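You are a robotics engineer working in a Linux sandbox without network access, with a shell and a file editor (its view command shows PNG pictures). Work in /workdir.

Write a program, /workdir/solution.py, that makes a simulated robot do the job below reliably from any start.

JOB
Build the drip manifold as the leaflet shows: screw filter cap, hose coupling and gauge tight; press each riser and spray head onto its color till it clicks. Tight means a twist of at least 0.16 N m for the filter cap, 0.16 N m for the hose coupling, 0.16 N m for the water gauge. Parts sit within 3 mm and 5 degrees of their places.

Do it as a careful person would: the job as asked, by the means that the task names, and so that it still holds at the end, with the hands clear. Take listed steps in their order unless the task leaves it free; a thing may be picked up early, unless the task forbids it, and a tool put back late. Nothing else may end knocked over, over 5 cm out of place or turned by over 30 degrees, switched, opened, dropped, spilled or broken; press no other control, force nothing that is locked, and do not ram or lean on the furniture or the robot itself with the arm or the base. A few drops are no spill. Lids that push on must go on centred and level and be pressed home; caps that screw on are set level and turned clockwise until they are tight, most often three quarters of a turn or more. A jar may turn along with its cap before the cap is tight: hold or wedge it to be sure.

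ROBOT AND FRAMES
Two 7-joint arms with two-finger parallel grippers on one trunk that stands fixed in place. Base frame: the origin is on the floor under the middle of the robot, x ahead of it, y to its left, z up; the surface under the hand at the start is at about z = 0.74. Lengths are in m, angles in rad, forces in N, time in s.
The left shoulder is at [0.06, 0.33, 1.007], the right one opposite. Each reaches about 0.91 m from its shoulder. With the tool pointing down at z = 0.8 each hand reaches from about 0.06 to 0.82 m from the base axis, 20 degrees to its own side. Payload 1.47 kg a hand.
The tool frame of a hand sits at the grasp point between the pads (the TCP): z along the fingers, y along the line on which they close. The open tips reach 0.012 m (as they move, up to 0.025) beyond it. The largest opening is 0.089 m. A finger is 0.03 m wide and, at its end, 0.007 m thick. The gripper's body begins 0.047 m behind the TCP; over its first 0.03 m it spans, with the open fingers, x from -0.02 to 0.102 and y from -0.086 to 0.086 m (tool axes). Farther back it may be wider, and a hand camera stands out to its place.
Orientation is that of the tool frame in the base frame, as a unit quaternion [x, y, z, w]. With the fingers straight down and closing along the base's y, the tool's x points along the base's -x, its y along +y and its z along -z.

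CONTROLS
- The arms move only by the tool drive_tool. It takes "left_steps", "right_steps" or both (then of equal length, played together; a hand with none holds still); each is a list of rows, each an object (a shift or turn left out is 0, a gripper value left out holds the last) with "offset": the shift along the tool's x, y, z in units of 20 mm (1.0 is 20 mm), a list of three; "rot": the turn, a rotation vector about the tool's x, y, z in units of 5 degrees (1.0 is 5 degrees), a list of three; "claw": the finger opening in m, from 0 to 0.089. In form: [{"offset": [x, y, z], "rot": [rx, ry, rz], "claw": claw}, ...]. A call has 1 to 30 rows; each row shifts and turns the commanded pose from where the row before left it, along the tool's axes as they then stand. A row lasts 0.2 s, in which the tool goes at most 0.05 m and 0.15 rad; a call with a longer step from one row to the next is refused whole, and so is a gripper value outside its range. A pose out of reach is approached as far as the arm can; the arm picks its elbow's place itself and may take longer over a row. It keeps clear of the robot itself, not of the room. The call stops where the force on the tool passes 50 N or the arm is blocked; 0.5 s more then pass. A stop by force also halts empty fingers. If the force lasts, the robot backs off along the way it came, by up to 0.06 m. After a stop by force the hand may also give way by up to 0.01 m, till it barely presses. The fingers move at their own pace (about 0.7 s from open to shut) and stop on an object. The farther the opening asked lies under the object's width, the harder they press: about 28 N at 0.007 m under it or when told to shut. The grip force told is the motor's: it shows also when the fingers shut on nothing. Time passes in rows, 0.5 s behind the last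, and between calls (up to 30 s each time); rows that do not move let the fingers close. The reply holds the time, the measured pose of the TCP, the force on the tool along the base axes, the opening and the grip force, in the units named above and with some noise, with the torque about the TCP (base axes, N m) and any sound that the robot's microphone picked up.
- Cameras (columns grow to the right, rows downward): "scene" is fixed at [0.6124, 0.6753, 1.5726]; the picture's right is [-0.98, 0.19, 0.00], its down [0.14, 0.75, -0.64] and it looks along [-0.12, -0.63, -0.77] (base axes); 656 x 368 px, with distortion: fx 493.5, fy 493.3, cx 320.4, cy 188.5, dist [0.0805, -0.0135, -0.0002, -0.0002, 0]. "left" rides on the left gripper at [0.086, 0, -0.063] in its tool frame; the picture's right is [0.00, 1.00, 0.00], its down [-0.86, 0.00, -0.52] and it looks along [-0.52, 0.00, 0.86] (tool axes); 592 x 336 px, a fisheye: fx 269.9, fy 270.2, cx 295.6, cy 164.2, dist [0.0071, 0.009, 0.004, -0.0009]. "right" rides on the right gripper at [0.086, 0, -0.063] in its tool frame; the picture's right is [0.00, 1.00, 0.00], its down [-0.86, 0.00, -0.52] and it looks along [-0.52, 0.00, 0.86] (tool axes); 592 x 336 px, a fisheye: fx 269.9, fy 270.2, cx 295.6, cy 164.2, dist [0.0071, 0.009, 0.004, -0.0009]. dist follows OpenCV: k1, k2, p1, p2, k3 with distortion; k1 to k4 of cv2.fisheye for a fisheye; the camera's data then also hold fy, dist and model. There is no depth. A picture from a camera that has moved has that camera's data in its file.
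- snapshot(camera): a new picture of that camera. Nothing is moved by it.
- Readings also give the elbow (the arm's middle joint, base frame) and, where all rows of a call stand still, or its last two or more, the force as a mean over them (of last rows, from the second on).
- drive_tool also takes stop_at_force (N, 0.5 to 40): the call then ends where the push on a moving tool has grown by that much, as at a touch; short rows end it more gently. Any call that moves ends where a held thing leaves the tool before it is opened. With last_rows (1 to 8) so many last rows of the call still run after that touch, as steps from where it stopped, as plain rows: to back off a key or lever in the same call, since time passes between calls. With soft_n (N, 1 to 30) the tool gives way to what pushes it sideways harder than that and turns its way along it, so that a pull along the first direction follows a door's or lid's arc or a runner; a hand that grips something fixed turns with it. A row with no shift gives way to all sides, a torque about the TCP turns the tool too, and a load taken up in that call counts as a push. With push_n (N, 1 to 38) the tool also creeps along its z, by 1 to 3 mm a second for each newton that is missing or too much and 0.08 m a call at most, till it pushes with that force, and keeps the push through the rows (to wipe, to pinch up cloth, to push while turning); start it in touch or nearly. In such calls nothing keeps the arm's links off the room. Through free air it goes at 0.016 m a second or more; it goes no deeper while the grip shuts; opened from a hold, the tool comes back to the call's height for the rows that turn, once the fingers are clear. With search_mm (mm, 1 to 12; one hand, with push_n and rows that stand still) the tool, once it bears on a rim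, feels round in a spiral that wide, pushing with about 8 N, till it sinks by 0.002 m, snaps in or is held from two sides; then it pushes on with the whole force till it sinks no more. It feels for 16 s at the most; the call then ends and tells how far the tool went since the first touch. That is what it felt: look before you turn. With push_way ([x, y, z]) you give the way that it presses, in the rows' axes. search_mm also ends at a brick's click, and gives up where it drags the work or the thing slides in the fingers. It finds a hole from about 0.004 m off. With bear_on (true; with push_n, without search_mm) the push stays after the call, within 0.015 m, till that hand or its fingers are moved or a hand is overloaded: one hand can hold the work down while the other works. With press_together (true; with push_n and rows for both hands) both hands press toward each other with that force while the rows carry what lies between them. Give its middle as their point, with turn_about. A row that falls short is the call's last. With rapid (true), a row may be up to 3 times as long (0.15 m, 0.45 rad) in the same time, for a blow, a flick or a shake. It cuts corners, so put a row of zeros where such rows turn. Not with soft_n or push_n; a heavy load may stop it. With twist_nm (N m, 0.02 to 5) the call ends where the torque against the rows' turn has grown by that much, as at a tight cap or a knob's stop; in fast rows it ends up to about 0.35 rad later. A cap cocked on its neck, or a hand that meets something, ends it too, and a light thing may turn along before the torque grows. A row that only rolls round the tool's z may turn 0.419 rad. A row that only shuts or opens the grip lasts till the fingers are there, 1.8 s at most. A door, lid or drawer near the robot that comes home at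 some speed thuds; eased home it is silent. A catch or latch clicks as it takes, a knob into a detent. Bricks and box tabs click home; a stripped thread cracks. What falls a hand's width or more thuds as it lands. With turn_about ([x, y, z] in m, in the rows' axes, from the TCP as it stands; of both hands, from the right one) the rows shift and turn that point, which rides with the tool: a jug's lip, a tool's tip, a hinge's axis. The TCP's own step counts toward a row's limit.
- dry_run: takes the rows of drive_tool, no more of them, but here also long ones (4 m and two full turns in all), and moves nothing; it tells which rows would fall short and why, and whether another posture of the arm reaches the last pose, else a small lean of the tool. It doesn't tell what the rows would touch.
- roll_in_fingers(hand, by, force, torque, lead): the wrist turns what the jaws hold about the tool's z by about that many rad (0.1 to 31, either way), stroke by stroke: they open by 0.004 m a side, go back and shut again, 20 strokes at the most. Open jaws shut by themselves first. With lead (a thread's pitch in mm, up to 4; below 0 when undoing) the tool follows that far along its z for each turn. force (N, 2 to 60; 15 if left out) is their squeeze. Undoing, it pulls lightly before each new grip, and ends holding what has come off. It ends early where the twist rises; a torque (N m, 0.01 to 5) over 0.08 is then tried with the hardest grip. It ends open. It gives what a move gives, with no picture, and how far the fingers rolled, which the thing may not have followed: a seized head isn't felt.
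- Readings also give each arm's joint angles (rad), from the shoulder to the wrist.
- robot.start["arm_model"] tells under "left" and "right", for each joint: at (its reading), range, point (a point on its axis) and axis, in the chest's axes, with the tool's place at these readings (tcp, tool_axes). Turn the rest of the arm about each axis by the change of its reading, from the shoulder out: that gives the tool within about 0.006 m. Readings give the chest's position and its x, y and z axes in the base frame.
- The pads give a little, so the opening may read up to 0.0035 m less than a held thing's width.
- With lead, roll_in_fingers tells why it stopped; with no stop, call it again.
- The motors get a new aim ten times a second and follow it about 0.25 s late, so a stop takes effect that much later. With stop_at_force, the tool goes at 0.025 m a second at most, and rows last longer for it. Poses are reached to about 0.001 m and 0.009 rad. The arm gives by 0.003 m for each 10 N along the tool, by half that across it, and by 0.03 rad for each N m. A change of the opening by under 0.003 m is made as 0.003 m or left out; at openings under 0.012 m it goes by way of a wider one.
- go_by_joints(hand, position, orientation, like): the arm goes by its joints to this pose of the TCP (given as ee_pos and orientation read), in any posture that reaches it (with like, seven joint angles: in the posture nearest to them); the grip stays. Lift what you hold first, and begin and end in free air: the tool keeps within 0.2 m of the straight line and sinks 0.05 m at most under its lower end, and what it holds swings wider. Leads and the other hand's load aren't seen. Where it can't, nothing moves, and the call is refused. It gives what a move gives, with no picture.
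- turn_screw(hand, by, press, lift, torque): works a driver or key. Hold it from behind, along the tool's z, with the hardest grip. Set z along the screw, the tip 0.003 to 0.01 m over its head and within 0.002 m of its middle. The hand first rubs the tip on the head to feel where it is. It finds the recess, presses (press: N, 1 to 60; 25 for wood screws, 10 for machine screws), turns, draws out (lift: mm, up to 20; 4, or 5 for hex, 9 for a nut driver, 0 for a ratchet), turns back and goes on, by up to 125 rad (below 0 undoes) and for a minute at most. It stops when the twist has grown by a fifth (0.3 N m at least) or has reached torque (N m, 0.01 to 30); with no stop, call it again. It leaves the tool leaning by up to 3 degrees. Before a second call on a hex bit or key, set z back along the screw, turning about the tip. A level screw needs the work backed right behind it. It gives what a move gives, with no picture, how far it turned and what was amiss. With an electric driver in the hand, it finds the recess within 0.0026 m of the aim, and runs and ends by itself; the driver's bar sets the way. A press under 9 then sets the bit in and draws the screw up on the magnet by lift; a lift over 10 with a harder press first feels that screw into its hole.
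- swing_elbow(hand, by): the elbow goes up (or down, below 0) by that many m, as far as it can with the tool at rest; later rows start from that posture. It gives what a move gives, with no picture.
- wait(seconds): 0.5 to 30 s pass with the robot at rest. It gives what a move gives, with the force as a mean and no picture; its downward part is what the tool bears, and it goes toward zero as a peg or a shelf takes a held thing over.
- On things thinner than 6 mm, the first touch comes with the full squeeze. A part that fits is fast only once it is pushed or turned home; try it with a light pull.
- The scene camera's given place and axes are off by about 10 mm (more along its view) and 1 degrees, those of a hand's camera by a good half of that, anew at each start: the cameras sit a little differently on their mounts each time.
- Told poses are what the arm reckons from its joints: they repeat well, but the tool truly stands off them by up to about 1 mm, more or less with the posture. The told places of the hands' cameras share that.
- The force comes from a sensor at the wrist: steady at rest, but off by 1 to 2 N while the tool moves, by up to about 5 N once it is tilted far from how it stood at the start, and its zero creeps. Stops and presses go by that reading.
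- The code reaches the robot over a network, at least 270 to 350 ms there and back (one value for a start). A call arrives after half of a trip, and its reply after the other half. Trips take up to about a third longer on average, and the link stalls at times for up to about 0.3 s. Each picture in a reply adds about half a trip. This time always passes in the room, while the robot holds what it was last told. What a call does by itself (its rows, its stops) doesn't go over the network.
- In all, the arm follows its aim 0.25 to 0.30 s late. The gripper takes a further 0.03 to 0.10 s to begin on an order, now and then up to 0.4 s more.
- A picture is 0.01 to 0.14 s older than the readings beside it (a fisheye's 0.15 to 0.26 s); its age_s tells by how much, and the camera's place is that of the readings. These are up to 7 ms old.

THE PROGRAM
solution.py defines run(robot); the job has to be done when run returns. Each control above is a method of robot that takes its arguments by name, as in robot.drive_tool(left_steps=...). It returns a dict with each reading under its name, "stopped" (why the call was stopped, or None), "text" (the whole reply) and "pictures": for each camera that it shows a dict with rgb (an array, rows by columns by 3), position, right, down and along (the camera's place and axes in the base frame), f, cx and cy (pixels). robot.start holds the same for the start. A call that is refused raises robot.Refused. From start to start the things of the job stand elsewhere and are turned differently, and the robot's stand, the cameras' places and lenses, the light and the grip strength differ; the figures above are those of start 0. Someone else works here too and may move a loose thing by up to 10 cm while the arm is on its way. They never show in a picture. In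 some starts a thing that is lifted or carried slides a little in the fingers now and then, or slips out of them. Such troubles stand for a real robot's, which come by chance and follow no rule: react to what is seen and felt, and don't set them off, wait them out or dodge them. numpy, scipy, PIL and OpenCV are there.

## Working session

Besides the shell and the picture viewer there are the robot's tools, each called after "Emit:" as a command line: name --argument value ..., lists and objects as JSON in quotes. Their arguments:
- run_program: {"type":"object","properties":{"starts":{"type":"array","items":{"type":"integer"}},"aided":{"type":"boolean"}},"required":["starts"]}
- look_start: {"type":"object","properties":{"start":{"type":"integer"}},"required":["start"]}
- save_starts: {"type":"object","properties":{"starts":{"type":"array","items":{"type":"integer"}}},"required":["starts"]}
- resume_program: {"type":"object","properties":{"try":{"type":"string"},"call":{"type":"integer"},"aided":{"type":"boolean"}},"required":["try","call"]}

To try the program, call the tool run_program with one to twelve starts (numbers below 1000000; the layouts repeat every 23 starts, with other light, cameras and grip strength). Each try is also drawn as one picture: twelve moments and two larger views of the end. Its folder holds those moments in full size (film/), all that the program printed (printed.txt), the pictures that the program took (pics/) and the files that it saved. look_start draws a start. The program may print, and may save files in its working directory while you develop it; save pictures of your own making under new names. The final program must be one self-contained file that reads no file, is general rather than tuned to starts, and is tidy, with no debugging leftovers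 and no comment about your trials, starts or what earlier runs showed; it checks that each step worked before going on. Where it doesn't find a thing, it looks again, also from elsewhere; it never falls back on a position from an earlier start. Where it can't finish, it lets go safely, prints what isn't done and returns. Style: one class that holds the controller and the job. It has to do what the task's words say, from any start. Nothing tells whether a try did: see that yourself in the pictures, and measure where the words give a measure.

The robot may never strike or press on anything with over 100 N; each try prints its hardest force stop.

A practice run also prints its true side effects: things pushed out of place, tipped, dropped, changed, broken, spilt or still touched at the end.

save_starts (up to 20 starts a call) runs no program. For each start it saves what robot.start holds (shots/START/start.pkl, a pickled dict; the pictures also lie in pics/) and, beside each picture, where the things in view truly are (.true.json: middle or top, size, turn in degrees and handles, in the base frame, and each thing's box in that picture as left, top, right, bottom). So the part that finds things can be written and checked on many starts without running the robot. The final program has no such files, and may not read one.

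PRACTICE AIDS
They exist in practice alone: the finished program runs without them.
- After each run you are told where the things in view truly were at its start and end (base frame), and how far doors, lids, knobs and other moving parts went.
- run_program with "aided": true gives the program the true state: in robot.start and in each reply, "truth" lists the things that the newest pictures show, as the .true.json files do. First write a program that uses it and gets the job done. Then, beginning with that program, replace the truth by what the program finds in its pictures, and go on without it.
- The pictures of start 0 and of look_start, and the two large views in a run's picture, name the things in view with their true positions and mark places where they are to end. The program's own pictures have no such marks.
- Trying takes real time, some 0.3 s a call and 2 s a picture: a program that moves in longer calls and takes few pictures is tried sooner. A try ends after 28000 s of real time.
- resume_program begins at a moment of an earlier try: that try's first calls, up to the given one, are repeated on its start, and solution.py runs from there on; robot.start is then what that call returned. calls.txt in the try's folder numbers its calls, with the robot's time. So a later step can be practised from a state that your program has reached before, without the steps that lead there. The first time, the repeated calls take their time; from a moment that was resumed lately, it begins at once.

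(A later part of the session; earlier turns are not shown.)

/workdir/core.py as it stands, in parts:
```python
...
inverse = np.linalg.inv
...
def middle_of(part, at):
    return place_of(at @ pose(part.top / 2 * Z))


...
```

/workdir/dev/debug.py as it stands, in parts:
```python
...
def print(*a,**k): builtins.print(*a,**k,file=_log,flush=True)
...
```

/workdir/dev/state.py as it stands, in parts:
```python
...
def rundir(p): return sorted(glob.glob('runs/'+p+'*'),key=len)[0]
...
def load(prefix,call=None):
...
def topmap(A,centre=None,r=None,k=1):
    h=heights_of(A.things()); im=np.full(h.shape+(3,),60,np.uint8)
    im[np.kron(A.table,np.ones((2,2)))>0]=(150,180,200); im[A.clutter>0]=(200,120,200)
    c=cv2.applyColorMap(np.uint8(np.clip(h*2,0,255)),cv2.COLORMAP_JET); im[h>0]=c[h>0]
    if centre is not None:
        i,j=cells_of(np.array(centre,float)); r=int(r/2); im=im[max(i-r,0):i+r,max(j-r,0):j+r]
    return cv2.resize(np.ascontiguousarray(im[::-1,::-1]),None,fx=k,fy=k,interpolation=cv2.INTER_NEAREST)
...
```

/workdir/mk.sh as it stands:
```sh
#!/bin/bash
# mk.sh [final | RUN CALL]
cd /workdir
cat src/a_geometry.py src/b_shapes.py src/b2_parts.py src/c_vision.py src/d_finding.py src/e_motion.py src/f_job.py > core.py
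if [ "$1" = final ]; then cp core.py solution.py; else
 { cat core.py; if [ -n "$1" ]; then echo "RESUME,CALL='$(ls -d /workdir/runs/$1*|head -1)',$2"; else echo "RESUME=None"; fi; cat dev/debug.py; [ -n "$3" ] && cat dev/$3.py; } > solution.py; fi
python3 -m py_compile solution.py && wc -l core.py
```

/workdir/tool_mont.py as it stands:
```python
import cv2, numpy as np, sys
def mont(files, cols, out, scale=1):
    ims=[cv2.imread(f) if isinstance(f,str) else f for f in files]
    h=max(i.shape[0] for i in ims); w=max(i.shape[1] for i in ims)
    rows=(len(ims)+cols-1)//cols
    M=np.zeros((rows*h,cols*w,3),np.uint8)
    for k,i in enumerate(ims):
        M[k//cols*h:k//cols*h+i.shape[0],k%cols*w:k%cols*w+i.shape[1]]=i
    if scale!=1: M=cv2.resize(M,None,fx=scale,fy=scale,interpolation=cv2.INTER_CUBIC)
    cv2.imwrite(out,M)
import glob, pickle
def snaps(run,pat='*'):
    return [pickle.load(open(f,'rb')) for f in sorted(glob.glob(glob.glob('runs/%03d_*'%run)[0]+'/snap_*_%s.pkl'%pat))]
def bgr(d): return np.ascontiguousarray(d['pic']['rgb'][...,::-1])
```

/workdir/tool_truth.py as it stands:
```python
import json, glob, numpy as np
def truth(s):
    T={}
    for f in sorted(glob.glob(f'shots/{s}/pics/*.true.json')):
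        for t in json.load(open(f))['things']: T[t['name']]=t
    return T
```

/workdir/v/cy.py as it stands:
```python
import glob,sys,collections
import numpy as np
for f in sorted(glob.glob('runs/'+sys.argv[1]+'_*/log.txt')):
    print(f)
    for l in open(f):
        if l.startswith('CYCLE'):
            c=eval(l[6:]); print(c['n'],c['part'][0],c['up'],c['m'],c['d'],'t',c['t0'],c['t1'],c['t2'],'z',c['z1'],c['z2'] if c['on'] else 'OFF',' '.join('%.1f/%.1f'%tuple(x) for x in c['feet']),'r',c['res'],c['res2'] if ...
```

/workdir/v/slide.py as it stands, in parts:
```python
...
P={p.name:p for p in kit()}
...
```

```bash
cd /workdir && ./py v/cy.py 031 | head -150; cat lg; cat dev/edit.py; cat dev/state.py
```

```text
runs/031_start27/log.txt
127 y 1 A 0.0 t 4 3 3 z 2.4 2.4 0.1/-2.6 r 4.2  
163 y 1 B -1.5 t 4 3 3 z 3.4 3.4 1.8/-2.0 2.1/-3.9 r 9.6  
193 y 1 A 1.5 t 4 4 4 z 2.4 2.4 -0.8/-2.1 r 3.5  
223 y 1 A 1.5 t 4 4 4 z 1.4 1.4 -0.8/-2.2 r 3.1  
255 y 1 C 0.0 t 4 3 3 z 8.4 OFF 0.8/-2.3 1.2/-3.2 0.7/-8.2 r 10.8  CLICK
416 r 1 A 0.0 t 0 0 0 z 1.4 0.4 -0.1/-1.7 r 3.9  
434 r 1 D -1.5 t 0 3 45 z 3.4 3.4 1.7/-3.1 1.6/-4.8 r 9.7 6.6 
464 r 1 A -1.5 t 1 1 7 z 1.4 0.4 0.8/-1.6 r 3.7  
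482 r 1 D 0.0 t 3 3 46 z 3.4 3.4 0.0/-1.8 0.0/-3.0 r 9.3 5.2 
517 r 1 A 0.0 t 4 4 6 z 2.4 0.4 0.3/-2.0 r 4.1  
549 r 1 E 1.5 t 4 4 8 z 2.4 0.4 -0.0/-0.6 0.3/-2.9 0.3/-2.8 r 4.9  
581 r 1 C 0.0 t 4 3 3 z 4.4 4.4 0.2/-2.2 0.2/-3.3 -0.0/-5.6 r 15.7  
613 r 1 E 0.0 t 4 4 26 z 2.4 1.4 0.3/-1.4 0.1/-3.2 0.1/-3.4 r 5.8  
648 r 1 D 0.0 t 4 4 23 z 3.4 1.4 0.7/-2.9 0.7/-3.6 r 9.8 5.8 
678 r 1 A 1.5 t 4 4 7 z 1.4 0.4 -0.5/-2.0 r 3.0  
708 r 1 A 0.0 t 4 4 4 z 2.4 0.4 0.5/-2.5 r 3.6  
runs/031_start32/log.txt
122 y 0 A 0.0 t 0 0 0 z 1.4 2.4 0.6/0.0 r 4.5  
135 y 0 A 0.0 t 0 0 0 z 1.4 1.4 -0.2/-2.5 r 4.8  
149 y 0 B -1.5 t 0 1 1 z 2.4 2.4 1.0/-2.2 1.4/-3.4 r 10.2  
162 y 0 A -1.5 t 0 1 1 z 1.4 1.4 1.9/-0.3 r 4.2  
176 y 0 B 0.0 t 1 1 2 z 2.4 2.4 0.1/-0.7 0.0/-1.6 r 10.4  
190 y 0 B 1.5 t 1 1 1 z 2.4 2.4 -0.9/-0.9 -1.3/-1.3 r 9.4  
205 y 0 E 0.0 t 1 0 0 z 2.4 2.4 0.1/-0.0 0.2/-0.6 0.2/-0.8 r 4.4  
218 y 0 A 0.0 t 1 0 0 z 1.4 1.4 0.6/-0.5 r 4.2  
233 y 0 E 0.0 t 1 0 0 z 1.4 1.4 0.8/0.4 1.0/-0.7 1.0/-0.7 r 4.9  
264 y 0 B -1.5 t 1 1 1 z 2.4 2.4 1.0/-0.4 1.2/-1.6 r 9.7  
277 y 0 A 0.0 t 1 1 1 z 1.4 1.4 0.6/-0.6 r 4.7  
291 y 0 B 1.5 t 1 1 1 z 2.4 2.4 -0.8/-0.6 -0.9/-1.3 r 9.4  
309 y 0 D 0.0 t 1 1 0 z 2.4 2.4 0.7/-0.3 0.5/-1.1 r 9.1 5.9 
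327 y 0 D -1.5 t 1 1 1 z 2.4 2.4 0.7/-0.2 0.9/-1.5 r 9.4 7.1 
342 y 0 E 1.5 t 1 0 0 z 2.4 2.4 -1.0/-0.1 -1.0/-0.8 -1.0/-0.9 r 4.1  
355 y 0 A -1.5 t 1 1 1 z 1.4 1.4 1.2/-0.2 r 4.3  
368 y 0 A 0.0 t 1 0 0 z 1.4 1.4 0.0/-0.6 r 4.2  
382 y 0 B 0.0 t 1 1 1 z 2.4 2.4 0.5/-0.5 0.4/-1.4 r 10.3  
395 y 0 A 0.0 t 1 1 1 z 1.4 1.4 -0.6/-0.4 r 4.4  
482 r 1 A 0.0 t 1 1 1 z 2.4 2.4 0.1/-1.2 r 4.5  
514 r 1 C 0.0 t 2 1 1 z 4.4 4.4 -0.4/-0.3 -0.6/-1.4 -0.7/-3.0 r 15.4  
532 r 1 D 0.0 t 2 2 4 z 4.4 4.4 0.0/-2.6 -0.1/-2.6 r 9.4 8.8 
568 r 1 A 0.0 t 2 1 1 z 2.4 2.4 -0.5/-1.3 r 4.0  
583 r 1 C 0.0 t 2 1 1 z 4.4 4.4 -1.1/-1.6 -1.1/-2.2 -1.1/-4.2 r 15.1  
618 r 1 D 0.0 t 1 1 1 z 2.4 2.4 0.3/-0.6 0.3/-1.1 r 9.4 6.9 
631 r 1 A -1.5 t 1 1 1 z 2.4 2.4 0.2/-0.3 r 4.5  
646 r 1 C 1.5 t 1 1 1 z 4.4 4.4 -1.1/-0.2 -1.2/-1.2 -1.0/-3.0 r 15.3  
661 r 1 C -1.5 t 1 1 1 z 3.4 3.4 0.2/-1.9 0.3/-1.9 0.2/-2.1 r 15.3  
691 r 1 A 1.5 t 0 0 90 z 0.4 OFF -0.1/1.3 r 4.7  
runs/031_start33/log.txt
123 y 0 A 0.0 t 0 0 1 z 2.4 3.4 0.9/-1.2 r 4.2  
137 y 0 B 1.5 t 0 1 1 z 2.4 2.4 -0.9/-0.9 -1.0/-1.7 r 8.2  
152 y 0 C 1.5 t 0 2 2 z 4.4 4.4 -0.7/-1.1 -0.6/-1.9 -0.7/-3.7 r 14.9  
167 y 0 C 0.0 t 1 3 3 z 4.4 4.4 1.1/-1.2 1.0/-1.9 1.2/-3.9 r 14.2  
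180 y 0 A -1.5 t 2 1 1 z 3.4 3.4 1.1/2.6 r 5.2  
198 y 0 D -1.5 t 1 2 2 z 3.4 3.4 1.0/-2.1 1.2/-3.0 r 10.3 5.9 
211 y 0 A 0.0 t 1 3 3 z 2.4 2.4 1.0/-2.1 r 4.2  
226 y 0 E -1.5 t 2 3 3 z 2.4 2.4 1.2/-1.7 1.2/-2.2 1.2/-2.2 r 4.5  
239 y 0 A 1.5 t 2 1 1 z 2.4 2.4 -1.4/-2.1 r 4.0  
254 y 0 E -1.5 t 0 2 2 z 2.4 2.4 1.4/-1.5 1.3/-2.6 1.3/-2.6 r 4.9  
268 y 0 B -1.5 t 2 2 2 z 2.4 2.4 -0.0/-2.6 -0.1/-3.2 r 9.9  
283 y 0 C -1.5 t 1 5 5 z 4.4 4.4 1.5/-2.2 1.8/-3.2 1.7/-4.9 r 16.2  
315 y 0 E 1.5 t 0 0 0 z 2.4 2.4 -0.9/-0.2 -0.9/-1.2 -0.9/-1.2 r 4.9  
328 y 0 A 0.0 t 0 0 0 z 2.4 2.4 0.5/-0.9 r 5.1  
346 y 0 D 1.5 t 0 1 1 z 2.4 3.4 -0.6/-0.9 -0.5/-2.0 r 10.4 6.2 
361 y 0 E 0.0 t 0 1 1 z 2.4 2.4 0.4/-0.5 0.2/-1.2 0.2/-1.3 r 5.3  
376 y 0 E 0.0 t 0 0 0 z 2.4 2.4 0.4/-0.4 0.8/-1.3 0.8/-1.3 r 5.6  
394 y 0 D 0.0 t 0 1 0 z 3.4 3.4 -0.4/-1.3 -0.5/-2.0 r 7.8 5.0 
408 y 0 B 0.0 t 0 1 1 z 2.4 2.4 0.3/-1.5 0.4/-2.0 r 9.6  
495 r 1 A 0.0 t 0 0 0 z 1.4 1.4 -0.4/-1.6 r 4.4  
510 r 1 E 0.0 t 0 0 0 z 1.4 1.4 -0.6/-1.1 -0.6/-1.6 -0.7/-1.8 r 4.5  
528 r 1 D -1.5 t 0 0 0 z 2.4 2.4 1.0/-1.7 0.9/-2.6 r 9.4 5.2 
542 r 1 B 1.5 t 0 2 2 z 2.4 2.4 -1.1/-1.7 -1.0/-2.9 r 8.4  
555 r 1 A 0.0 t 3 3 3 z 1.4 1.4 0.5/-1.7 r 4.3  
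568 r 1 A 0.0 t 3 2 2 z 1.4 1.4 -0.1/-1.7 r 4.6  
598 r 1 A 0.0 t 0 0 0 z 1.4 1.4 -0.7/-1.4 r 4.7  
613 r 1 E 0.0 t 1 0 0 z 1.4 1.4 -1.0/-0.7 -1.0/-1.3 -0.9/-1.4 r 5.2  
626 r 1 A 1.5 t 1 1 9 z 1.4 1.4 -0.5/-1.1 r 4.2  
657 r 1 B 0.0 t 0 1 1 z 2.4 2.4 -0.4/-1.2 -0.6/-2.0 r 10.2  
672 r 1 C 0.0 t 0 3 3 z 3.4 3.4 -0.2/-1.0 -0.3/-2.1 -0.4/-2.7 r 15.2  
686 r 1 B -1.5 t 0 1 1 z 2.4 2.4 1.2/-1.6 1.2/-2.2 r 9.1  
700 r 1 B -1.5 t 0 1 1 z 2.4 2.4 1.1/-1.3 1.2/-2.1 r 10.2  
715 r 1 C -1.5 t 0 1 2 z 3.4 3.4 -0.0/-1.4 0.0/-2.1 0.3/-2.6 r 15.1  
733 r 1 D -1.5 t 0 1 1 z 2.4 2.4 1.1/-1.1 0.9/-2.0 r 8.9 6.5 
748 r 1 E 0.0 t 0 0 0 z 1.4 1.4 -0.7/-1.0 -0.8/-1.5 -0.8/-1.6 r 4.1  
763 r 1 E 0.0 t 1 1 1 z 1.4 1.4 -0.6/-0.8 -1.0/-1.3 -1.0/-1.4 r 5.0  
runs/031_start37/log.txt
121 y 1 A 0.0 t 0 0 5 z 1.4 0.4 0.2/-0.7 r 3.2  
139 y 1 D 0.0 t 2 1 9 z 2.4 0.4 -0.8/-1.6 -1.0/-3.1 r 9.3 4.7 
169 y 1 A 1.5 t 0 0 28 z 1.4 1.4 -1.0/-0.5 r 3.1  
204 y 1 E 0.0 t 4 4 27 z 1.4 1.4 0.8/-0.1 1.0/-1.1 0.9/-1.1 r 4.5  
234 y 1 A 0.0 t 4 4 23 z 1.4 1.4 1.0/-1.3 r 4.4  
272 y 1 D 1.5 t 1 1 18 z 2.4 0.4 -1.1/-0.3 -1.2/-1.3 r 9.2 5.0 
304 y 1 C -1.5 t 0 1 90 z 3.4 OFF 1.0/-0.8 0.9/-1.4 1.0/-2.2 r 15.5  
434 r 1 A 0.0 t 0 0 0 z 1.4 1.4 -0.5/-1.0 r 3.5  
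447 r 1 A 0.0 t 0 0 0 z 1.4 1.4 -0.9/-1.7 r 4.4  
460 r 1 A -1.5 t 1 0 0 z 1.4 1.4 0.3/-1.2 r 4.0  
474 r 1 B 0.0 t 0 0 0 z 2.4 2.4 -0.4/-1.4 -0.3/-2.3 r 9.2  
489 r 1 C -1.5 t 0 1 1 z 4.4 4.4 0.9/-1.1 0.9/-2.5 1.1/-3.7 r 16.4  
512 r 1 C -1.5 t 0 1 1 z 3.4 4.4 0.6/-1.4 0.8/-2.6 0.9/-3.6 r 14.9  
550 r 1 E 1.5 t 0 0 0 z 1.4 1.4 -0.2/0.8 -2.0/-0.9 -2.1/-0.9 r 4.4  
564 r 1 B -1.5 t 1 1 0 z 2.4 2.4 1.1/-0.7 1.0/-1.9 r 9.4  
595 r 1 B 1.5 t 1 1 1 z 2.4 2.4 -0.5/-0.1 -1.2/-1.6 r 9.1  
608 r 1 A -1.5 t 1 1 1 z 1.4 1.4 0.2/-0.6 r 4.8  
626 r 1 D 1.5 t 1 2 2 z 2.4 2.4 -0.9/-0.7 -0.6/-1.7 r 9.8 5.3 
640 r 1 B -1.5 t 3 2 2 z 2.4 2.4 -0.0/-0.9 -0.3/-1.7 r 9.2  
671 r 1 B 0.0 t 1 1 1 z 2.4 2.4 -0.6/-1.0 -0.7/-1.9 r 9.7  
689 r 1 D 0.0 t 1 1 1 z 2.4 2.4 -1.0/-0.8 -0.9/-1.7 r 8.9 4.7 
runs/031_start38/log.txt
125 y 1 A 0.0 t 1 1 1 z 1.4 1.4 0.8/-2.4 r 4.9  
143 y 1 D -1.5 t 0 3 3 z 2.4 2.4 1.7/-2.7 2.1/-3.4 r 9.5 4.0 
158 y 1 C 1.5 t 2 3 3 z 3.4 3.4 -0.6/-2.7 -0.6/-3.4 -0.6/-4.0 r 15.4  
171 y 1 A 1.5 t 2 2 3 z 1.4 1.4 -0.7/-2.4 r 4.7  
185 y 1 B 0.0 t 2 3 3 z 2.4 2.4 1.2/-2.6 1.5/-3.4 r 9.8  
199 y 1 B -1.5 t 2 5 5 z 2.4 2.4 1.6/-2.7 1.4/-3.3 r 9.2  
238 y 0 D -1.5 t 0 1 1 z 2.4 2.4 1.1/-2.2 1.3/-2.9 r 10.1 6.1 
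269 y 0 B 0.0 t 4 4 5 z 2.4 2.4 0.6/-1.9 0.7/-2.4 r 10.5  
304 y 0 D -1.5 t 0 0 1 z 2.4 2.4 2.0/-1.6 1.7/-2.6 r 10.2 6.2 
318 y 0 B 0.0 t 0 1 1 z 2.4 2.4 1.3/-1.9 1.3/-2.5 r 10.6  
333 y 0 C 1.5 t 0 1 1 z 3.4 3.4 -0.6/-1.8 -0.5/-2.6 -0.5/-2.9 r 15.6  
351 y 0 D -1.5 t 0 1 1 z 2.4 2.4 1.1/-2.2 1.5/-2.8 r 10.2 6.4 
364 y 0 A 0.0 t 1 0 0 z 1.4 1.4 1.0/-1.9 r 5.4  
378 y 0 B 0.0 t 1 1 1 z 2.4 2.4 1.0/-1.9 1.1/-2.6 r 10.6  
410 y 0 E -1.5 t 1 1 1 z 1.4 1.4 1.0/-1.7 2.3/-2.1 2.2/-2.1 r 4.6  
424 y 0 B 1.5 t 0 1 1 z 2.4 2.4 -1.1/-2.2 -1.0/-2.7 r 10.0  
521 r 1 C -1.5 t 0 2 2 z 8.4 OFF 2.0/-3.4 1.8/-4.9 2.4/-9.7 r 12.8  CLICK
runs/031_start82/log.txt
123 y 1 A 0.0 t 0 1 0 z 2.4 4.4 0.6/-2.7 r 5.5  
155 y 1 C 0.0 t 0 1 1 z 8.4 OFF 0.2/-2.2 0.7/-4.0 0.6/-8.0 r 15.8  CLICK
476 r 1 A 0.0 t 0 0 5 z 2.4 0.4 -0.1/-1.6 r 4.4  
511 r 1 D 0.0 t 0 1 18 z 2.4 0.4 -0.0/-1.5 -0.0/-1.9 r 10.8 6.0 
546 r 1 D 1.5 t 1 0 17 z 2.4 0.4 -1.2/-1.5 -1.2/-2.2 r 9.9 5.5 
581 r 1 D 0.0 t 1 1 18 z 2.4 0.4 0.0/-1.8 -0.0/-2.6 r 9.1 6.1 
612 r 1 B 1.5 t 0 1 21 z 2.4 0.4 -1.2/-1.7 -1.2/-2.6 r 10.2  
647 r 1 D 1.5 t 0 1 19 z 2.4 0.4 -1.0/-2.0 -0.9/-2.6 r 9.7 5.1 
678 r 1 B 0.0 t 0 1 19 z 2.4 0.4 0.0/-1.2 -0.1/-2.0 r 9.6  
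710 r 1 C 0.0 t 0 1 1 z 4.4 4.4 -0.2/-1.6 -0.5/-2.3 -0.1/-3.6 r 15.6  
725 r 1 E 1.5 t 0 1 10 z 1.4 0.4 -0.2/-0.7 -1.2/-1.3 -1.1/-1.4 r 4.6  
760 r 1 D 1.5 t 0 1 5 z 2.4 0.4 -1.0/-1.9 -1.1/-2.7 r 9.8 5.3 
792 r 1 E 0.0 t 0 0 5 z 2.4 0.4 -0.5/-1.2 -0.3/-1.7 -0.2/-1.7 r 4.4  
#!/bin/bash
# lg RUN [from-call to-call] : compact log
f=$(ls -d /workdir/runs/$1*|head -1)/log.txt
awk -v a=${2:-0} -v b=${3:-99999} '{ if ($1 ~ /^[0-9]+$/) n=$1+0; else if ($1=="==") {for(i=1;i<=NF;i++) if($i=="call") n=$(i+1)+0.5}; if (n>=a && n<=b) print }' $f | sed -E 's/ T \[[^]]*\]//; s/ q -?[0-9.]+ ?$//; s/ +/ /g; s/\[ /[/g; s/ \]/]/g; s/ snapshot (left|right)//; s/stop_at_force/saf/' | cut -c1-${W:-190}
import re
def sub(f,a,b,n=1):
    s=open('/workdir/src/'+f+'.py').read(); assert s.count(a)>=1,(f,a); assert n!=1 or s.count(a)==1,(f,a,s.count(a)); open('/workdir/src/'+f+'.py','w').write(s.replace(a,b))
def between(f,a,b,new):
    s=open('/workdir/src/'+f+'.py').read(); i=s.index(a); j=s.index(b,i+1) if b else len(s); open('/workdir/src/'+f+'.py','w').write(s[:i]+new+s[j:])
# offline Assembler from a saved state: A=load('021_start0',call=None)
import glob,json,pickle,time,os
exec(open('core.py').read())
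from tool_mont import mont
from tool_truth import truth
np.set_printoptions(linewidth=200,suppress=True,precision=2)
def rundir(p): return sorted(glob.glob('runs/'+p+'*'),key=len)[0]
class Fake:
    def __init__(s,start): s.start=start; s.Refused=KeyError
def load(prefix,call=None):
    run=rundir(prefix); s=int(run.split('start')[1])%23
    A=Assembler(Fake(pickle.load(open(f'shots/{s}/start.pkl','rb'))))
    f=sorted(glob.glob(run+'/state_*.pkl'),key=lambda f:int(f.split('_')[-1][:-4]))[-1] if call is None else run+'/state_%03d.pkl'%call
    vars(A).update(pickle.load(open(f,'rb'))); t,c=pickle.load(open(run+'/maps.pkl','rb'))
    for old,new in zip(A.parts,kit()): vars(old).update({k:v for k,v in vars(new).items() if k not in('state','at')})
    A.table=np.unpackbits(t)[:SPOTS[...,0].size].reshape(SPOTS.shape[:2])>0; A.clutter=np.int16(55)*np.unpackbits(c).reshape(MAP_SIZE)
    A.P={p.name:p for p in A.parts}
    return A
def topmap(A,centre=None,r=None,k=1):
    h=heights_of(A.things()); im=np.full(h.shape+(3,),60,np.uint8)
    im[np.kron(A.table,np.ones((2,2)))>0]=(150,180,200); im[A.clutter>0]=(200,120,200)
    c=cv2.applyColorMap(np.uint8(np.clip(h*2,0,255)),cv2.COLORMAP_JET); im[h>0]=c[h>0]
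    if centre is not None:
        i,j=cells_of(np.array(centre,float)); r=int(r/2); im=im[max(i-r,0):i+r,max(j-r,0):j+r]
    return cv2.resize(np.ascontiguousarray(im[::-1,::-1]),None,fx=k,fy=k,interpolation=cv2.INTER_NEAREST)
def snap(prefix,call):
    run=rundir(prefix); S=sorted(glob.glob(run+'/snap_*.pkl'),key=lambda f:int(f.split('_')[-1][:-4])); F=[f for f in sorted(glob.glob(run+'/pics/*.png'),key=lambda f:int(f.split('/')[-1].split('_')[0])) if '/000_' not in f and 'scene' not in f]
    k=S.index(run+'/snap_%03d.pkl'%call); m=pickle.load(open(S[k],'rb')); f=F[k]
    d=json.load(open(f[:-3]+'json')); d['rgb']=cv2.imread(f)[...,::-1]; d['position']=np.array(d['position'])
    p=picture_from(d,f.split('_')[-1][:-4],m['opening']); p.camera=m['camera']; p.meta=m; p.file=f
    return p
def bgr(p): return np.ascontiguousarray(p.rgb[...,::-1])
def draw(picture,shape,at,k=4,roi=None,in_the_way=(),size=None):
    e=outline(shape,inverse(picture.camera)@at,picture,in_the_way)
    im=np.clip(picture.rgb*picture.gains*175,0,255).astype(np.uint8)[...,::-1]
    if not len(e.points): return np.zeros((size or 50,size or 50,3),np.uint8)
    lo=e.pixels.min(0)-8; hi=e.pixels.max(0)+8
    if roi is not None: c=project(picture,apply(inverse(picture.camera)@at,np.array([roi[0]],float)))[0]; lo=c-roi[1]; hi=c+roi[1]
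    if size: c=(lo+hi)/2; r=(hi-lo).max()/2; lo=c-r; hi=c+r; k=size/(2*r)
    out=cv2.warpAffine(np.ascontiguousarray(im),np.array([[k,0,-k*lo[0]],[0,k,-k*lo[1]]]),tuple(int(round(v)) for v in (hi-lo)*k),flags=cv2.INTER_CUBIC)
    miss,w=search_edges(picture,e,2)
    for u,ww in zip(e.pixels,w): cv2.circle(out,tuple(int(round(v*8)) for v in (u-lo)*k),9,(255,255,255) if ww>.4 else (255,0,255),-1,cv2.LINE_AA,3)
    return out
def survey_pics(prefix):
    run=rundir(prefix); first=min(int(f.split('_')[-1][:-4]) for f in glob.glob(run+'/state_*.pkl')); A=load(prefix,first)
    P=[snap(prefix,c) for c in sorted(int(f.split('_')[-1][:-4]) for f in glob.glob(run+'/snap_*.pkl')) if c<=first]
    for p in P: p.camera=p.told@A.mounts[p.hand]
    return A,P
def tpose(t): return pose((*(1000*np.array(t['centre'][:2])),0))@about(Z,t['yaw'])
def set_joints(A,hand,q,opening=None):
    A.state=dict(A.state); t=forward(A.arms[hand],np.array([q],float))[0][0]
    A.state[hand+'_joint angles']=np.array(q); A.state[hand+'_ee_pos']=place_of(t)/1000+TABLE; A.state[hand+'_orientation']=Rotation.from_matrix(t[:3,:3]).as_quat()
    if opening is not None: A.state[hand+'_width']=opening/1000
    return t
def why_routes(A,hand,maps,goal,joints):
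    import inspect
    src=open('core.py').read(); i=src.index('    def routes('); j=src.index('    def follow(')
    import textwrap; code=textwrap.dedent(src[i:j]).replace("        if reached.all() and not intrusion","        print(level,'unreached',np.flatnonzero(~reached),'of',len(reached),'hit',np.flatnonzero(intrusion(maps,points,2))[[0,-1]] if intrusion(maps,points,2).any() else '',len(points),intrusion(maps,points,2).max().round())\n        if reached.all() and not intrusion")
    g=dict(globals()); exec(code,g); return g['routes'](A,hand,maps,goal,joints)
```

```bash
cd /workdir && for r in runs/031_*; do echo $r; grep -n "Setback" $r/log.txt | cut -d: -f2- | sort | uniq -c; done; W=170 ./lg 031_start37 304 420 | grep -v "^ *search\|refit" | head -70
```

```text
runs/031_start27
      1 Setback: the fingers met something beside the yellow spray head.
      4 Setback: the fingers missed the yellow spray head.
      1 Setback: the yellow spray head is not where it was.
      1 Setback: the yellow spray head is nowhere to be seen.
      1 Setback: there is no room to grasp the yellow spray head.
runs/031_start32
      8 Setback: there is no room to grasp the red spray head.
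runs/031_start33
runs/031_start37
      8 Setback: there is no room to grasp the yellow spray head.
runs/031_start38
      3 Setback: the fingers missed the red spray head.
      3 Setback: the red spray head is not where it was.
      1 Setback: the red spray head is nowhere to be seen.
      1 Setback: there is no room to grasp the red spray head.
runs/031_start82
      6 Setback: the yellow spray head is not where it was.
      2 Setback: the yellow spray head is nowhere to be seen.
304 TRUE man [632. -35.] -90.0 TRUE part [607. -136. 26.] 98.0 90
CYCLE {'n': 304, 'part': 'yel', 'up': 1, 'm': 'C', 'd': -1.5, 't0': 0, 't1': 1, 'z1': 3.4, 'feet': [[1.0, -0.8], [0.9, -1.4], [1.0, -2.2]], 'res': 15.5, 'res2': 15.5, 'on
305 r 4 t 473.4 [620.7 -94.9 166.9] F [0.3 0.3 1.] w 27.8
== yellow spray head lost call 305 t 473.4 cpu 34
307 r 29 t 480.6 [629.1 -116.6 230.3] F [0.5 0. 0.] w 27.8 q [0.21 0.37 0.14 1.59 0.07 1.05 -0.75] 
308 TRUE man [632. -35.] -90.0 TRUE part [607. -136. 26.] 98.0 90
310 r 14 t 485.7 [627.5 -110.2 231.] F [0.2 0.2 0.1] w 27.8 q [0.52 0.39 -0.13 1.55 -0.1 1.1 0.97] 
311 TRUE man [632. -35.] -90.0 TRUE part [607. -136. 26.] 98.0 90
313 r 16 t 491.3 [630.4 -40.5 230.3] F [0.6 -0.1 -0.1] w 27.8 q [0.23 0.52 0.26 1.39 0.01 1.14 -0.86] 
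314 TRUE man [632. -35.] -90.0 TRUE part [607. -136. 26.] 98.0 90
== yellow spray head loose call 314 t 491.3 cpu 37
Setback: there is no room to grasp the yellow spray head.
== yellow spray head lost call 314 t 491.3 cpu 40
316 r 16 t 500.4 [612.5 -132.3 229.7] F [0.2 0.3 0.] w 27.8 q [0.48 0.31 -0.1 1.68 -0.12 1.05 0.97] 
317 TRUE man [632. -35.] -90.0 TRUE part [607. -136. 26.] 98.0 90
319 r 16 t 505.9 [616.4 -139.5 230.1] F [0.8 -0.4 0.1] w 27.8 q [0.12 0.33 0.18 1.64 0.11 1.08 -1.07] 
320 TRUE man [632. -35.] -90.0 TRUE part [607. -136. 26.] 98.0 90
== yellow spray head loose call 320 t 505.9 cpu 42
Setback: there is no room to grasp the yellow spray head.
== yellow spray head lost call 320 t 505.9 cpu 45
322 r 14 t 514.4 [611.4 -133. 230.] F [0.5 0.2 0.4] w 27.8 q [0.41 0.28 -0.04 1.72 -0.12 1. 0.7] 
323 TRUE man [632. -35.] -90.0 TRUE part [607. -136. 26.] 98.0 90
325 r 14 t 519.2 [616.1 -139.3 230.8] F [1. -0.1 0.2] w 27.8 q [0.15 0.33 0.14 1.63 0.12 1.1 -1.07] 
326 TRUE man [632. -35.] -90.0 TRUE part [607. -136. 26.] 98.0 90
== yellow spray head loose call 326 t 519.2 cpu 46
Setback: there is no room to grasp the yellow spray head.
== yellow spray head lost call 326 t 519.2 cpu 50
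328 r 14 t 528.2 [612.2 -134. 229.9] F [0.4 0.1 -0.1] w 27.8 q [0.44 0.28 -0.07 1.71 -0.1 1.01 0.68] 
329 TRUE man [632. -35.] -90.0 TRUE part [607. -136. 26.] 98.0 90
331 r 16 t 533.5 [616.8 -140.3 230.3] F [0.5 0. 0.2] w 27.8 q [0.1 0.37 0.2 1.58 0.11 1.15 -1.32] 
332 TRUE man [632. -35.] -90.0 TRUE part [607. -136. 26.] 98.0 90
== yellow spray head loose call 332 t 533.5 cpu 51
Setback: there is no room to grasp the yellow spray head.
== yellow spray head lost call 332 t 533.5 cpu 54
334 r 16 t 542.4 [611.9 -133.2 231.] F [0.6 0.1 -0.1] w 27.8 q [0.43 0.28 -0.06 1.72 -0.1 1. 0.69] 
335 TRUE man [632. -35.] -90.0 TRUE part [607. -136. 26.] 98.0 90
337 r 16 t 547.6 [618. -140.1 230.6] F [0.5 0. -0.2] w 27.8 q [0.09 0.38 0.22 1.57 0.09 1.16 -1.32] 
338 TRUE man [632. -35.] -90.0 TRUE part [607. -136. 26.] 98.0 90
== yellow spray head loose call 338 t 547.6 cpu 56
Setback: there is no room to grasp the yellow spray head.
== yellow spray head lost call 338 t 547.6 cpu 59
340 r 14 t 556.4 [611.9 -135.2 229.7] F [0.7 0.3 0.3] w 27.8 q [0.36 0.26 0. 1.75 -0.07 0.97 0.39] 
341 TRUE man [632. -35.] -90.0 TRUE part [607. -136. 26.] 98.0 90
343 r 16 t 561.7 [619.1 -139.4 230.4] F [0.8 -0.1 -0.1] w 27.8 q [0.1 0.41 0.21 1.51 0.1 1.22 -1.58] 
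344 TRUE man [632. -35.] -90.0 TRUE part [607. -136. 26.] 98.0 90
346 r 16 t 567.3 [626.7 -35.3 230.4] F [0.3 -0.1 0.1] w 27.8 q [0.56 0.47 -0.07 1.45 -0.06 1.08 0.53] 
347 TRUE man [632. -35.] -90.0 TRUE part [607. -136. 26.] 98.0 90
349 r 16 t 573.1 [502.7 -141.4 230.3] F [0.8 -0.4 -0.1] w 27.8 q [0.22 0.02 0.11 2.01 0.19 1.09 -1.59] 
350 TRUE man [632. -35.] -90.0 TRUE part [607. -136. 26.] 98.0 90
== yellow spray head loose call 350 t 573.1 cpu 62
Setback: there is no room to grasp the yellow spray head.
== yellow spray head lost call 350 t 573.1 cpu 66
352 r 14 t 582.5 [613. -136. 229.4] F [0.7 0.4 0.6] w 27.8 q [0.34 0.26 0. 1.75 -0.01 0.96 0.08] 
353 TRUE man [632. -35.] -90.0 TRUE part [607. -136. 26.] 98.0 90
== yellow spray head loose call 353 t 582.5 cpu 66
Setback: there is no room to grasp the yellow spray head.
== yellow spray head lost call 353 t 582.5 cpu 70
355 r 14 t 591.0 [618. -139.5 230.6] F [0.9 -0.3 -0.2] w 27.8 q [0.12 0.41 0.18 1.51 0.1 1.23 -1.58] 
356 TRUE man [632. -35.] -90.0 TRUE part [607. -136. 26.] 98.0 90
== yellow spray head loose call 356 t 591.0 cpu 71
Setback: there is no room to grasp the yellow spray head.
== red riser loose call 356 t 591.0 cpu 74
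 pick right width 12.5 11 slant 90 direct True clutter True z [0.1 -0. -0.99] [0.23 0.1 0.23 2.38 -0.13 0.58 -2.53]
357 r 1 t 596.7 [618. -139.7 230.7] F [0.9 -0.2 -0.2] w 23.7
359 r 12 t 600.3 [465.7 -133.3 92.5] F [0.4 0. 0.8] w 23.7 q [0.12 0.1 0.34 2.38 -0.14 0.57 -2.52] 
360 TRUE man [632. -35.] -90.0 TRUE part [480. -134. 8.] -115.0 95
 confirm 0.82 [480.5 -134.34 8.73] moved [-0.47 -0.1 -0.] axis [-0.99 0.05 -0.1] 1.0
361 r 6 {'saf': 5} t 603.5 [466.5 -133.2 51.9] F [0.7 0. 0.3] w 23.7
362 TRUE man [632. -35.] -90.0 TRUE part [480. -134. 8.] -115.0 95
 confirm 0.77 [479.98 -134.28 8.73] moved [-0.53 0.07 -0.] axis [-0.99 0.05 -0.1] 1.0
```

```bash
cd /workdir && ./mk.sh >/dev/null && sed -n '/^def finger_points/,/^def link_points/p;/^def nearness/,/^def /p;/^def intrusion/,/^def /p;/^def widened/,/^def /p' core.py | head -90; grep -n -B3 "no room" runs/031_start32/log.txt | grep "==" | head -3; grep -n -B3 "no room" runs/030_start32/log.txt | grep "==" | head; grep -n -B3 "no room" runs/031_start37/log.txt | grep "==" | head -3
```

```text
def finger_points(opening):
    inner, tip = opening / 2, fingertip(opening)
    finger = np.vstack([skin((-15, inner, tip - 9), (15, inner + 7, tip), 10),
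                        skin((-15, inner, -4), (15, inner + 14, tip - 10), 11)])
    return np.vstack([finger, finger * (1, -1, 1), skin((-15, -inner - 18, -35), (15, inner + 18, -14), 11)])


def body_points(opening):
    knuckle = min(opening / 2 + 52, 87)
    return np.vstack([skin(low, high, 19) for low, high in (
        ((-9, -knuckle, -70), (9, knuckle, -34)), ((-27, -54, -60), (27, 54, -45)),
        ((-33, -55, -160), (33, 55, -70)), ((-58, -19, -118), (-45, 19, -80)),
        ((45, -15, -115), (64, 15, -100)), ((74, -15, -96), (112, 15, -64)))])


def link_points(arm, joints):
def widened(heights):
    """Copies of the map with everything on it grown by some margins."""
    maps = {0: heights}
    for k in range(1, 41):
        heights = cv2.dilate(heights, cv2.getStructuringElement(
            cv2.MORPH_CROSS if k % 2 else cv2.MORPH_RECT, (3, 3)))
        if k * CELL in (2, 6, 16, 56, 80):
            maps[k * CELL] = heights
    return maps


def intrusion(maps, points, margin, on_table=False):
def intrusion(maps, points, margin, on_table=False):
    """How deep the deepest of each set of points lies within the margin round things."""
    heights = maps[margin][cells_of(points)]
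    floor = heights + (margin * (heights > 0) if on_table else margin)
    return np.maximum(floor - points[..., 2], 0).max(-1)


def nearness(maps, points, least, liked, on_table=False):
def nearness(maps, points, least, liked, on_table=False):
    """A cost that grows as points come nearer to things than is liked, and is inf within the least margin."""
    cost = np.minimum(intrusion(maps, points, liked, on_table) / (liked - least), 1.5)
    return np.where(intrusion(maps, points, least, on_table) > 0, np.inf, cost)


# ---------------------------------------------------------------- the kit

COLOURS = ('red', 'yellow', 'green', 'blue')
INLET, HOUSING, GAUGE_PORT = -150, -85, -15
SOCKETS = dict(zip(COLOURS, (40, 77, 114, 151)))
RISER_LENGTHS = dict(zip(COLOURS, (66, 81, 96, 111)))
RISER_FOOT = 50
MANIFOLD = [
    box((-179.6, -44.8, 0), (179.6, 44.8, 18), 'board'),
    lathe((-169, 0, 'grey'), (-169, 15.5, 'grey'), (-134.5, 15.5, 'grey'), (-134.5, 13.5, 'grey'),
          (164.5, 13.5, 'grey'), (164.5, 15.7, 'grey'), (174.5, 15.7, 'grey'), (174.5, 0),
          at=pose(31.4 * Z) @ about(Y, 90)),
    lathe((31, 14, 'grey'), (60, 14, 'grey'), (60, 9.7, 'grey'), (72, 9.7, 'grey'), (72, 0),
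          at=pose(INLET * X)),
    lathe((18, 20.9, 'black'), (69, 20.9, 'black'), (69, 16, 'black'), (79.5, 16, 'black'), (79.5, 0),
          at=pose(HOUSING * X)),
    lathe((31, 10.8, 'grey'), (64, 10.8, 'grey'), (64, 0), at=pose(GAUGE_PORT * X)),
    *(box((x - 15.6, -42, 18), (x + 15.6, -22.2, 18.3), colour) for colour, x in SOCKETS.items()),
    *(lathe((31, 10.3, 'grey'), (56.5, 10.3, colour), (61.1, 10.3, colour), (61.1, 6.3, colour),
            (59.9, 6.3, 'grey'), (RISER_FOOT, 6.3, 'grey'), (RISER_FOOT, 0), at=pose(x * X))
      for colour, x in SOCKETS.items()),
]
GAUGE_BLOCK = box((-25, -25, 0), (25, 25, 17), 'pale wood')
SCREEN = lathe((0, 0, 'rust'), (0, 11.5, 'unknown'), (1.7, 12.9, 'rust'), (6.7, 12.9, 'unknown'), (21.2, 12.9, 'rust'),
               (24.8, 12.9, 'unknown'), (39.3, 12.9, 'rust'), (44.3, 12.9, 'unknown'), (46, 11.5, 'rust'), (46, 0))
FAR_SCREEN = lathe((0, 0, 'orange'), (0, 12.9, 'orange'), (6.3, 12.9, 'unknown'), (39.3, 12.9, 'orange'),
                   (44.3, 12.9, 'orange'), (46, 11.5, 'orange'), (46, 0))
CAP = lathe((0, 0, 'dark'), (0, 21.5, 'dark'), (25.4, 21.5, 'dark'), (28, 19.5, 'dark'), (28, 0))
COUPLING = lathe((0, 0, 'brass'), (0, 15, 'brass'), (14, 15, 'brass'), (14, 12.5, 'brass'),
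                 (17, 12.5, 'brass'), (17, 8.7, 'brass'), (28.5, 8.7, 'brass'), (28.5, 7.5, 'brass'),
                 (33, 7.5, 'dark'), (35, 7.5, 'brass'), (40, 7.5, 'brass'), (40, 0))
STEM = (0, 0, 'gold'), (0, 5, 'gold'), (11, 5, 'gold'), (11, 8.4, 'gold'), (18, 8.4, 'steel'), (18, 19, 'unknown')
GAUGE = lathe(*STEM, (20, 21, 'unknown'), (36.5, 21, 'slate'), (37.9, 19.2, 'bright'), (37.9, 1.7, 'dark'), (37.9, 0))
FAR_GAUGE = lathe(*STEM, (20, 21, 'unknown'), (38, 19.8, 'white'), (38, 0))


def riser_shape(top, colour):
937-== red spray head loose call 695 t 990.9 cpu 42
943-== red spray head loose call 698 t 996.2 cpu 43
949-== red spray head loose call 701 t 1001.4 cpu 44
703-== green spray head loose call 573 t 1061.7 cpu 33
709-== green spray head loose call 576 t 1067.9 cpu 34
715-== green spray head loose call 579 t 1073.5 cpu 35
721-== green spray head loose call 582 t 1079.4 cpu 35
404-== yellow spray head loose call 314 t 491.3 cpu 37
415-== yellow spray head loose call 320 t 505.9 cpu 42
426-== yellow spray head loose call 326 t 519.2 cpu 46
```

```bash
cd /workdir && cat > v/tight.py <<'E'
exec(open('dev/state.py').read())
import re
ims=[]
for run in ('031_start37','031_start32','030_start32'):
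    L=open(rundir(run)+'/log.txt').read().split('\n')
    k=[i for i,l in enumerate(L) if 'no room to grasp' in l][0]
    l=L[k-1]; call=int(l.split('call ')[1].split()[0]); name=l[3:].split(' loose')[0]
    A=load(run,call); p=A.P[name]; p.state='loose'
    m=inverse(A.manifold)@p.at
    print(run,call,name,middle_of(p,m),m[:3,2])
    ims.append(topmap(A,middle_of(p,p.at),200,2))
h=max(i.shape[0] for i in ims)
cv2.imwrite('v/a.png',np.hstack([cv2.copyMakeBorder(i,0,h-i.shape[0],0,4,0) for i in ims]))
E
./py v/tight.py
```

```text
031_start37 314 yellow spray head [100.78 -24.55  26.45] [ 0.17 -0.99  0.  ]
031_start32 695 red spray head [-7.99 58.5   8.25] [ 0.44 -0.9   0.  ]
030_start32 573 green spray head [185.26  56.4    8.15] [-0.29  0.96  0.  ]
```

View /workdir/v/a.png

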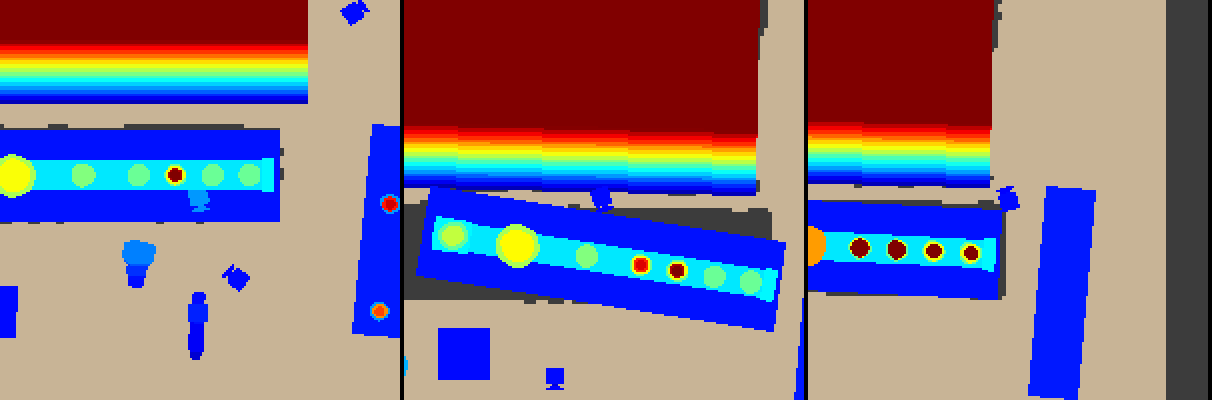

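```bash
cd /workdir && for s in 32 37; do echo == $s; grep "TRUE man" runs/031_start$s/log.txt | sed -E 's/ +/ /g' | awk '{k=$0; sub(/TRUE part.*/,"",k); sub(/^[0-9]+ snapshot (left|right) /,"",k); if(k!=p) print $1,k; p=k}' | tail -12; done; W=200 ./lg 031_start32 661 694 | grep -v "^ *search\|refit" | head -60
```

```text
== 32
351 TRUE man [701. -6.] -92.0 
520 TRUE man [699. -7.] -92.0 
532 TRUE man [712. -9.] -95.0 
535 TRUE man [708. -14.] -96.0 
544 TRUE man [708. -16.] -96.0 
595 TRUE man [705. -18.] -97.0 
642 TRUE man [706. -18.] -97.0 
649 TRUE man [705. -18.] -97.0 
652 TRUE man [703. -20.] -98.0 
657 TRUE man [701. -18.] -99.0 
664 TRUE man [699. -19.] -99.0 
673 TRUE man [699. -20.] -99.0 
== 37
5 TRUE man [632. -35.] -90.0
50 TRUE man [632. -35.] -90.0 
495 TRUE man [632. -39.] -90.0 
498 TRUE man [632. -61.] -90.0 
515 TRUE man [631. -61.] -90.0 
524 TRUE man [630. -77.] -90.0 
546 TRUE man [630. -78.] -90.0 
560 TRUE man [630. -77.] -90.0 
591 TRUE man [630. -78.] -90.0 
618 TRUE man [631. -79.] -90.0 
661 TRUE man [701. -18.] -99.0 TRUE part [695. -58. 123.] 143.0 1
CYCLE {'n': 661, 'part': 'red', 'up': 1, 'm': 'C', 'd': -1.5, 't0': 1, 't1': 1, 'z1': 3.4, 'feet': [[0.2, -1.9], [0.3, -1.9], [0.2, -2.1]], 'res': 15.3, 'res2': 15.3, 'on': True, 't2': 1, 'z2': 3.4, '
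662 r 1 t 938.7 [677.6 -48.6 121.1] F [-0.6 -0.9 1.1] w 16.4
663 r 2 t 940.0 [675.3 -48.9 122.2] F [1.2 1.4 -1.5] w 16.4
664 TRUE man [699. -19.] -99.0 TRUE part [692. -59. 123.] 143.0 1
665 r 3 t 941.9 [675.4 -49.7 143.6] F [-0.7 -0.3 0.8] w 16.4
 place [540. 116. 8.3] [-0. -1. 0.] z [0. 0.08 -1.]
667 r 21 t 948.5 [539.4 118.2 90.5] F [0.2 -0.4 0.3] w 16.4 q [0.85 0.74 -0.16 1.4 0.21 0.96 2.18] 
668 r 3 t 949.9 [541.2 119. 38.9] F [0.4 -0.6 0.2] w 16.4
669 r 8 {'saf': 3} t 952.1 [539.7 119.1 27.9] F [0.2 -0.5 0.5] w 16.4 q 2.18 ["stopped in row 7 (right hand): the force on the tool changed by as much as was asked; the commanded pose now lies on the 
670 r 1 t 953.4 [539.7 119. 27.8] F [0.4 -0.5 0.7] w 27.6
671 r 4 t 955.0 [539.3 119.1 87.7] F [0.2 -0.2 0.5] w 27.6
== red spray head loose call 671 t 955.0 cpu 41
 pick right width 16.6 11 slant 85 direct True clutter True z [-0. 0.09 -1.] [0.85 0.74 -0.16 1.39 0.21 0.97 2.19]
672 r 2 t 956.4 [540.4 117.9 92.6] F [0.1 -0.5 0.6] w 27.6
673 TRUE man [699. -20.] -99.0 TRUE part [540. 115. 8.] 0.0 90
 confirm 0.86 [540.45 116.66 8.3] moved [0.45 0.66 -0.] axis [-0. -1. 0.] 1.0
674 r 6 {'saf': 5} t 959.6 [539.9 119.1 52.7] F [0.1 -0.4 0.3] w 27.6
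675 TRUE man [699. -20.] -99.0 TRUE part [540. 115. 8.] 0.0 90
 confirm 0.86 [540.12 116.69 8.3] moved [-0.33 0.02 -0.] axis [-0.01 -1. 0.] 1.0
676 r 4 {'saf': 5} t 962.2 [539.5 119.5 28.2] F [0.4 -0.6 0.5] w 27.6
677 r 1 t 963.6 [539.6 119.5 28.3] F [0.4 -0.5 0.5] w 16.4
678 TRUE man [699. -20.] -99.0 TRUE part [540. 115. 8.] 0.0 90
679 r 3 t 965.5 [539.6 119.5 58.7] F [0.1 -0.8 0.3] w 16.4
681 r 20 t 970.7 [683.4 -47.4 147.5] F [-0.4 0. 0.8] w 16.4 q [1.22 1.02 -0.68 1.49 -1.16 1.05 2.3] 
682 TRUE man [699. -20.] -99.0 TRUE part [698. -61. 149.] 127.0 0
 hold [0.84 0.42 0.66 0.63] [0. -0.06 0.] -0.0 true-old [-1.04 2.33 0.59] tilt 0 0
683 r 4 {'saf': 4} t 973.1 [678.1 -47.1 128.9] F [-0.3 -0.5 0.8] w 16.4
684 TRUE man [699. -20.] -99.0 TRUE part [693. -61. 131.] 127.0 0
 hold [0.78 0.5 0.63 0.59] [0. -0.06 0.] -0.0 true-old [-0.83 2.42 0.58] tilt 0 0
685 r 2 {'saf': 4} t 974.8 [679.6 -46.8 126.9] F [-0.3 -0.3 0.8] w 16.4
686 r 6 {'push_n': 5.8} t 976.9 [679.5 -46.8 124.5] F [-1. 0.2 5.5] w 16.4
 foot [0.59 1.14 1.25] tilt 0.2
687 TRUE man [699. -20.] -99.0 TRUE part [695. -61. 126.] 127.0 0
688 r 3 t 978.8 [679.5 -46.8 124.5] F [-1. 0.4 5.5] w 16.4
689 r 1 t 980.5 [679.4 -46.7 124.3] F [-0.6 -0.3 0.9] w 27.6 q 2.339 ['heard: thud']
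690 r 4 t 982.2 [679.4 -46.7 124.4] F [-0.4 -0.4 1.] w 27.6
691 TRUE man [699. -20.] -99.0 TRUE part [758. -21. 8.] 107.0 90
CYCLE {'n': 691, 'part': 'red', 'up': 1, 'm': 'A', 'd': 1.5, 't0': 0, 't1': 0, 'z1': 0.4, 'feet': [[-0.1, 1.3]], 'res': 4.7, 'res2': 4.7, 'on': False, 't2': 90, 'z2': 118.4, 'clicked': False}
692 r 4 t 984.3 [678.8 -47.4 161.9] F [-0.6 -0.3 0.8] w 27.6
== red spray head lost call 692 t 984.3 cpu 42
694 r 23 t 990.9 [691.8 -62. 229.] F [0.1 -0.4 0.1] w 27.6 q [0.25 0.69 0.19 1.1 -0.01 1.22 -0.65] 
```

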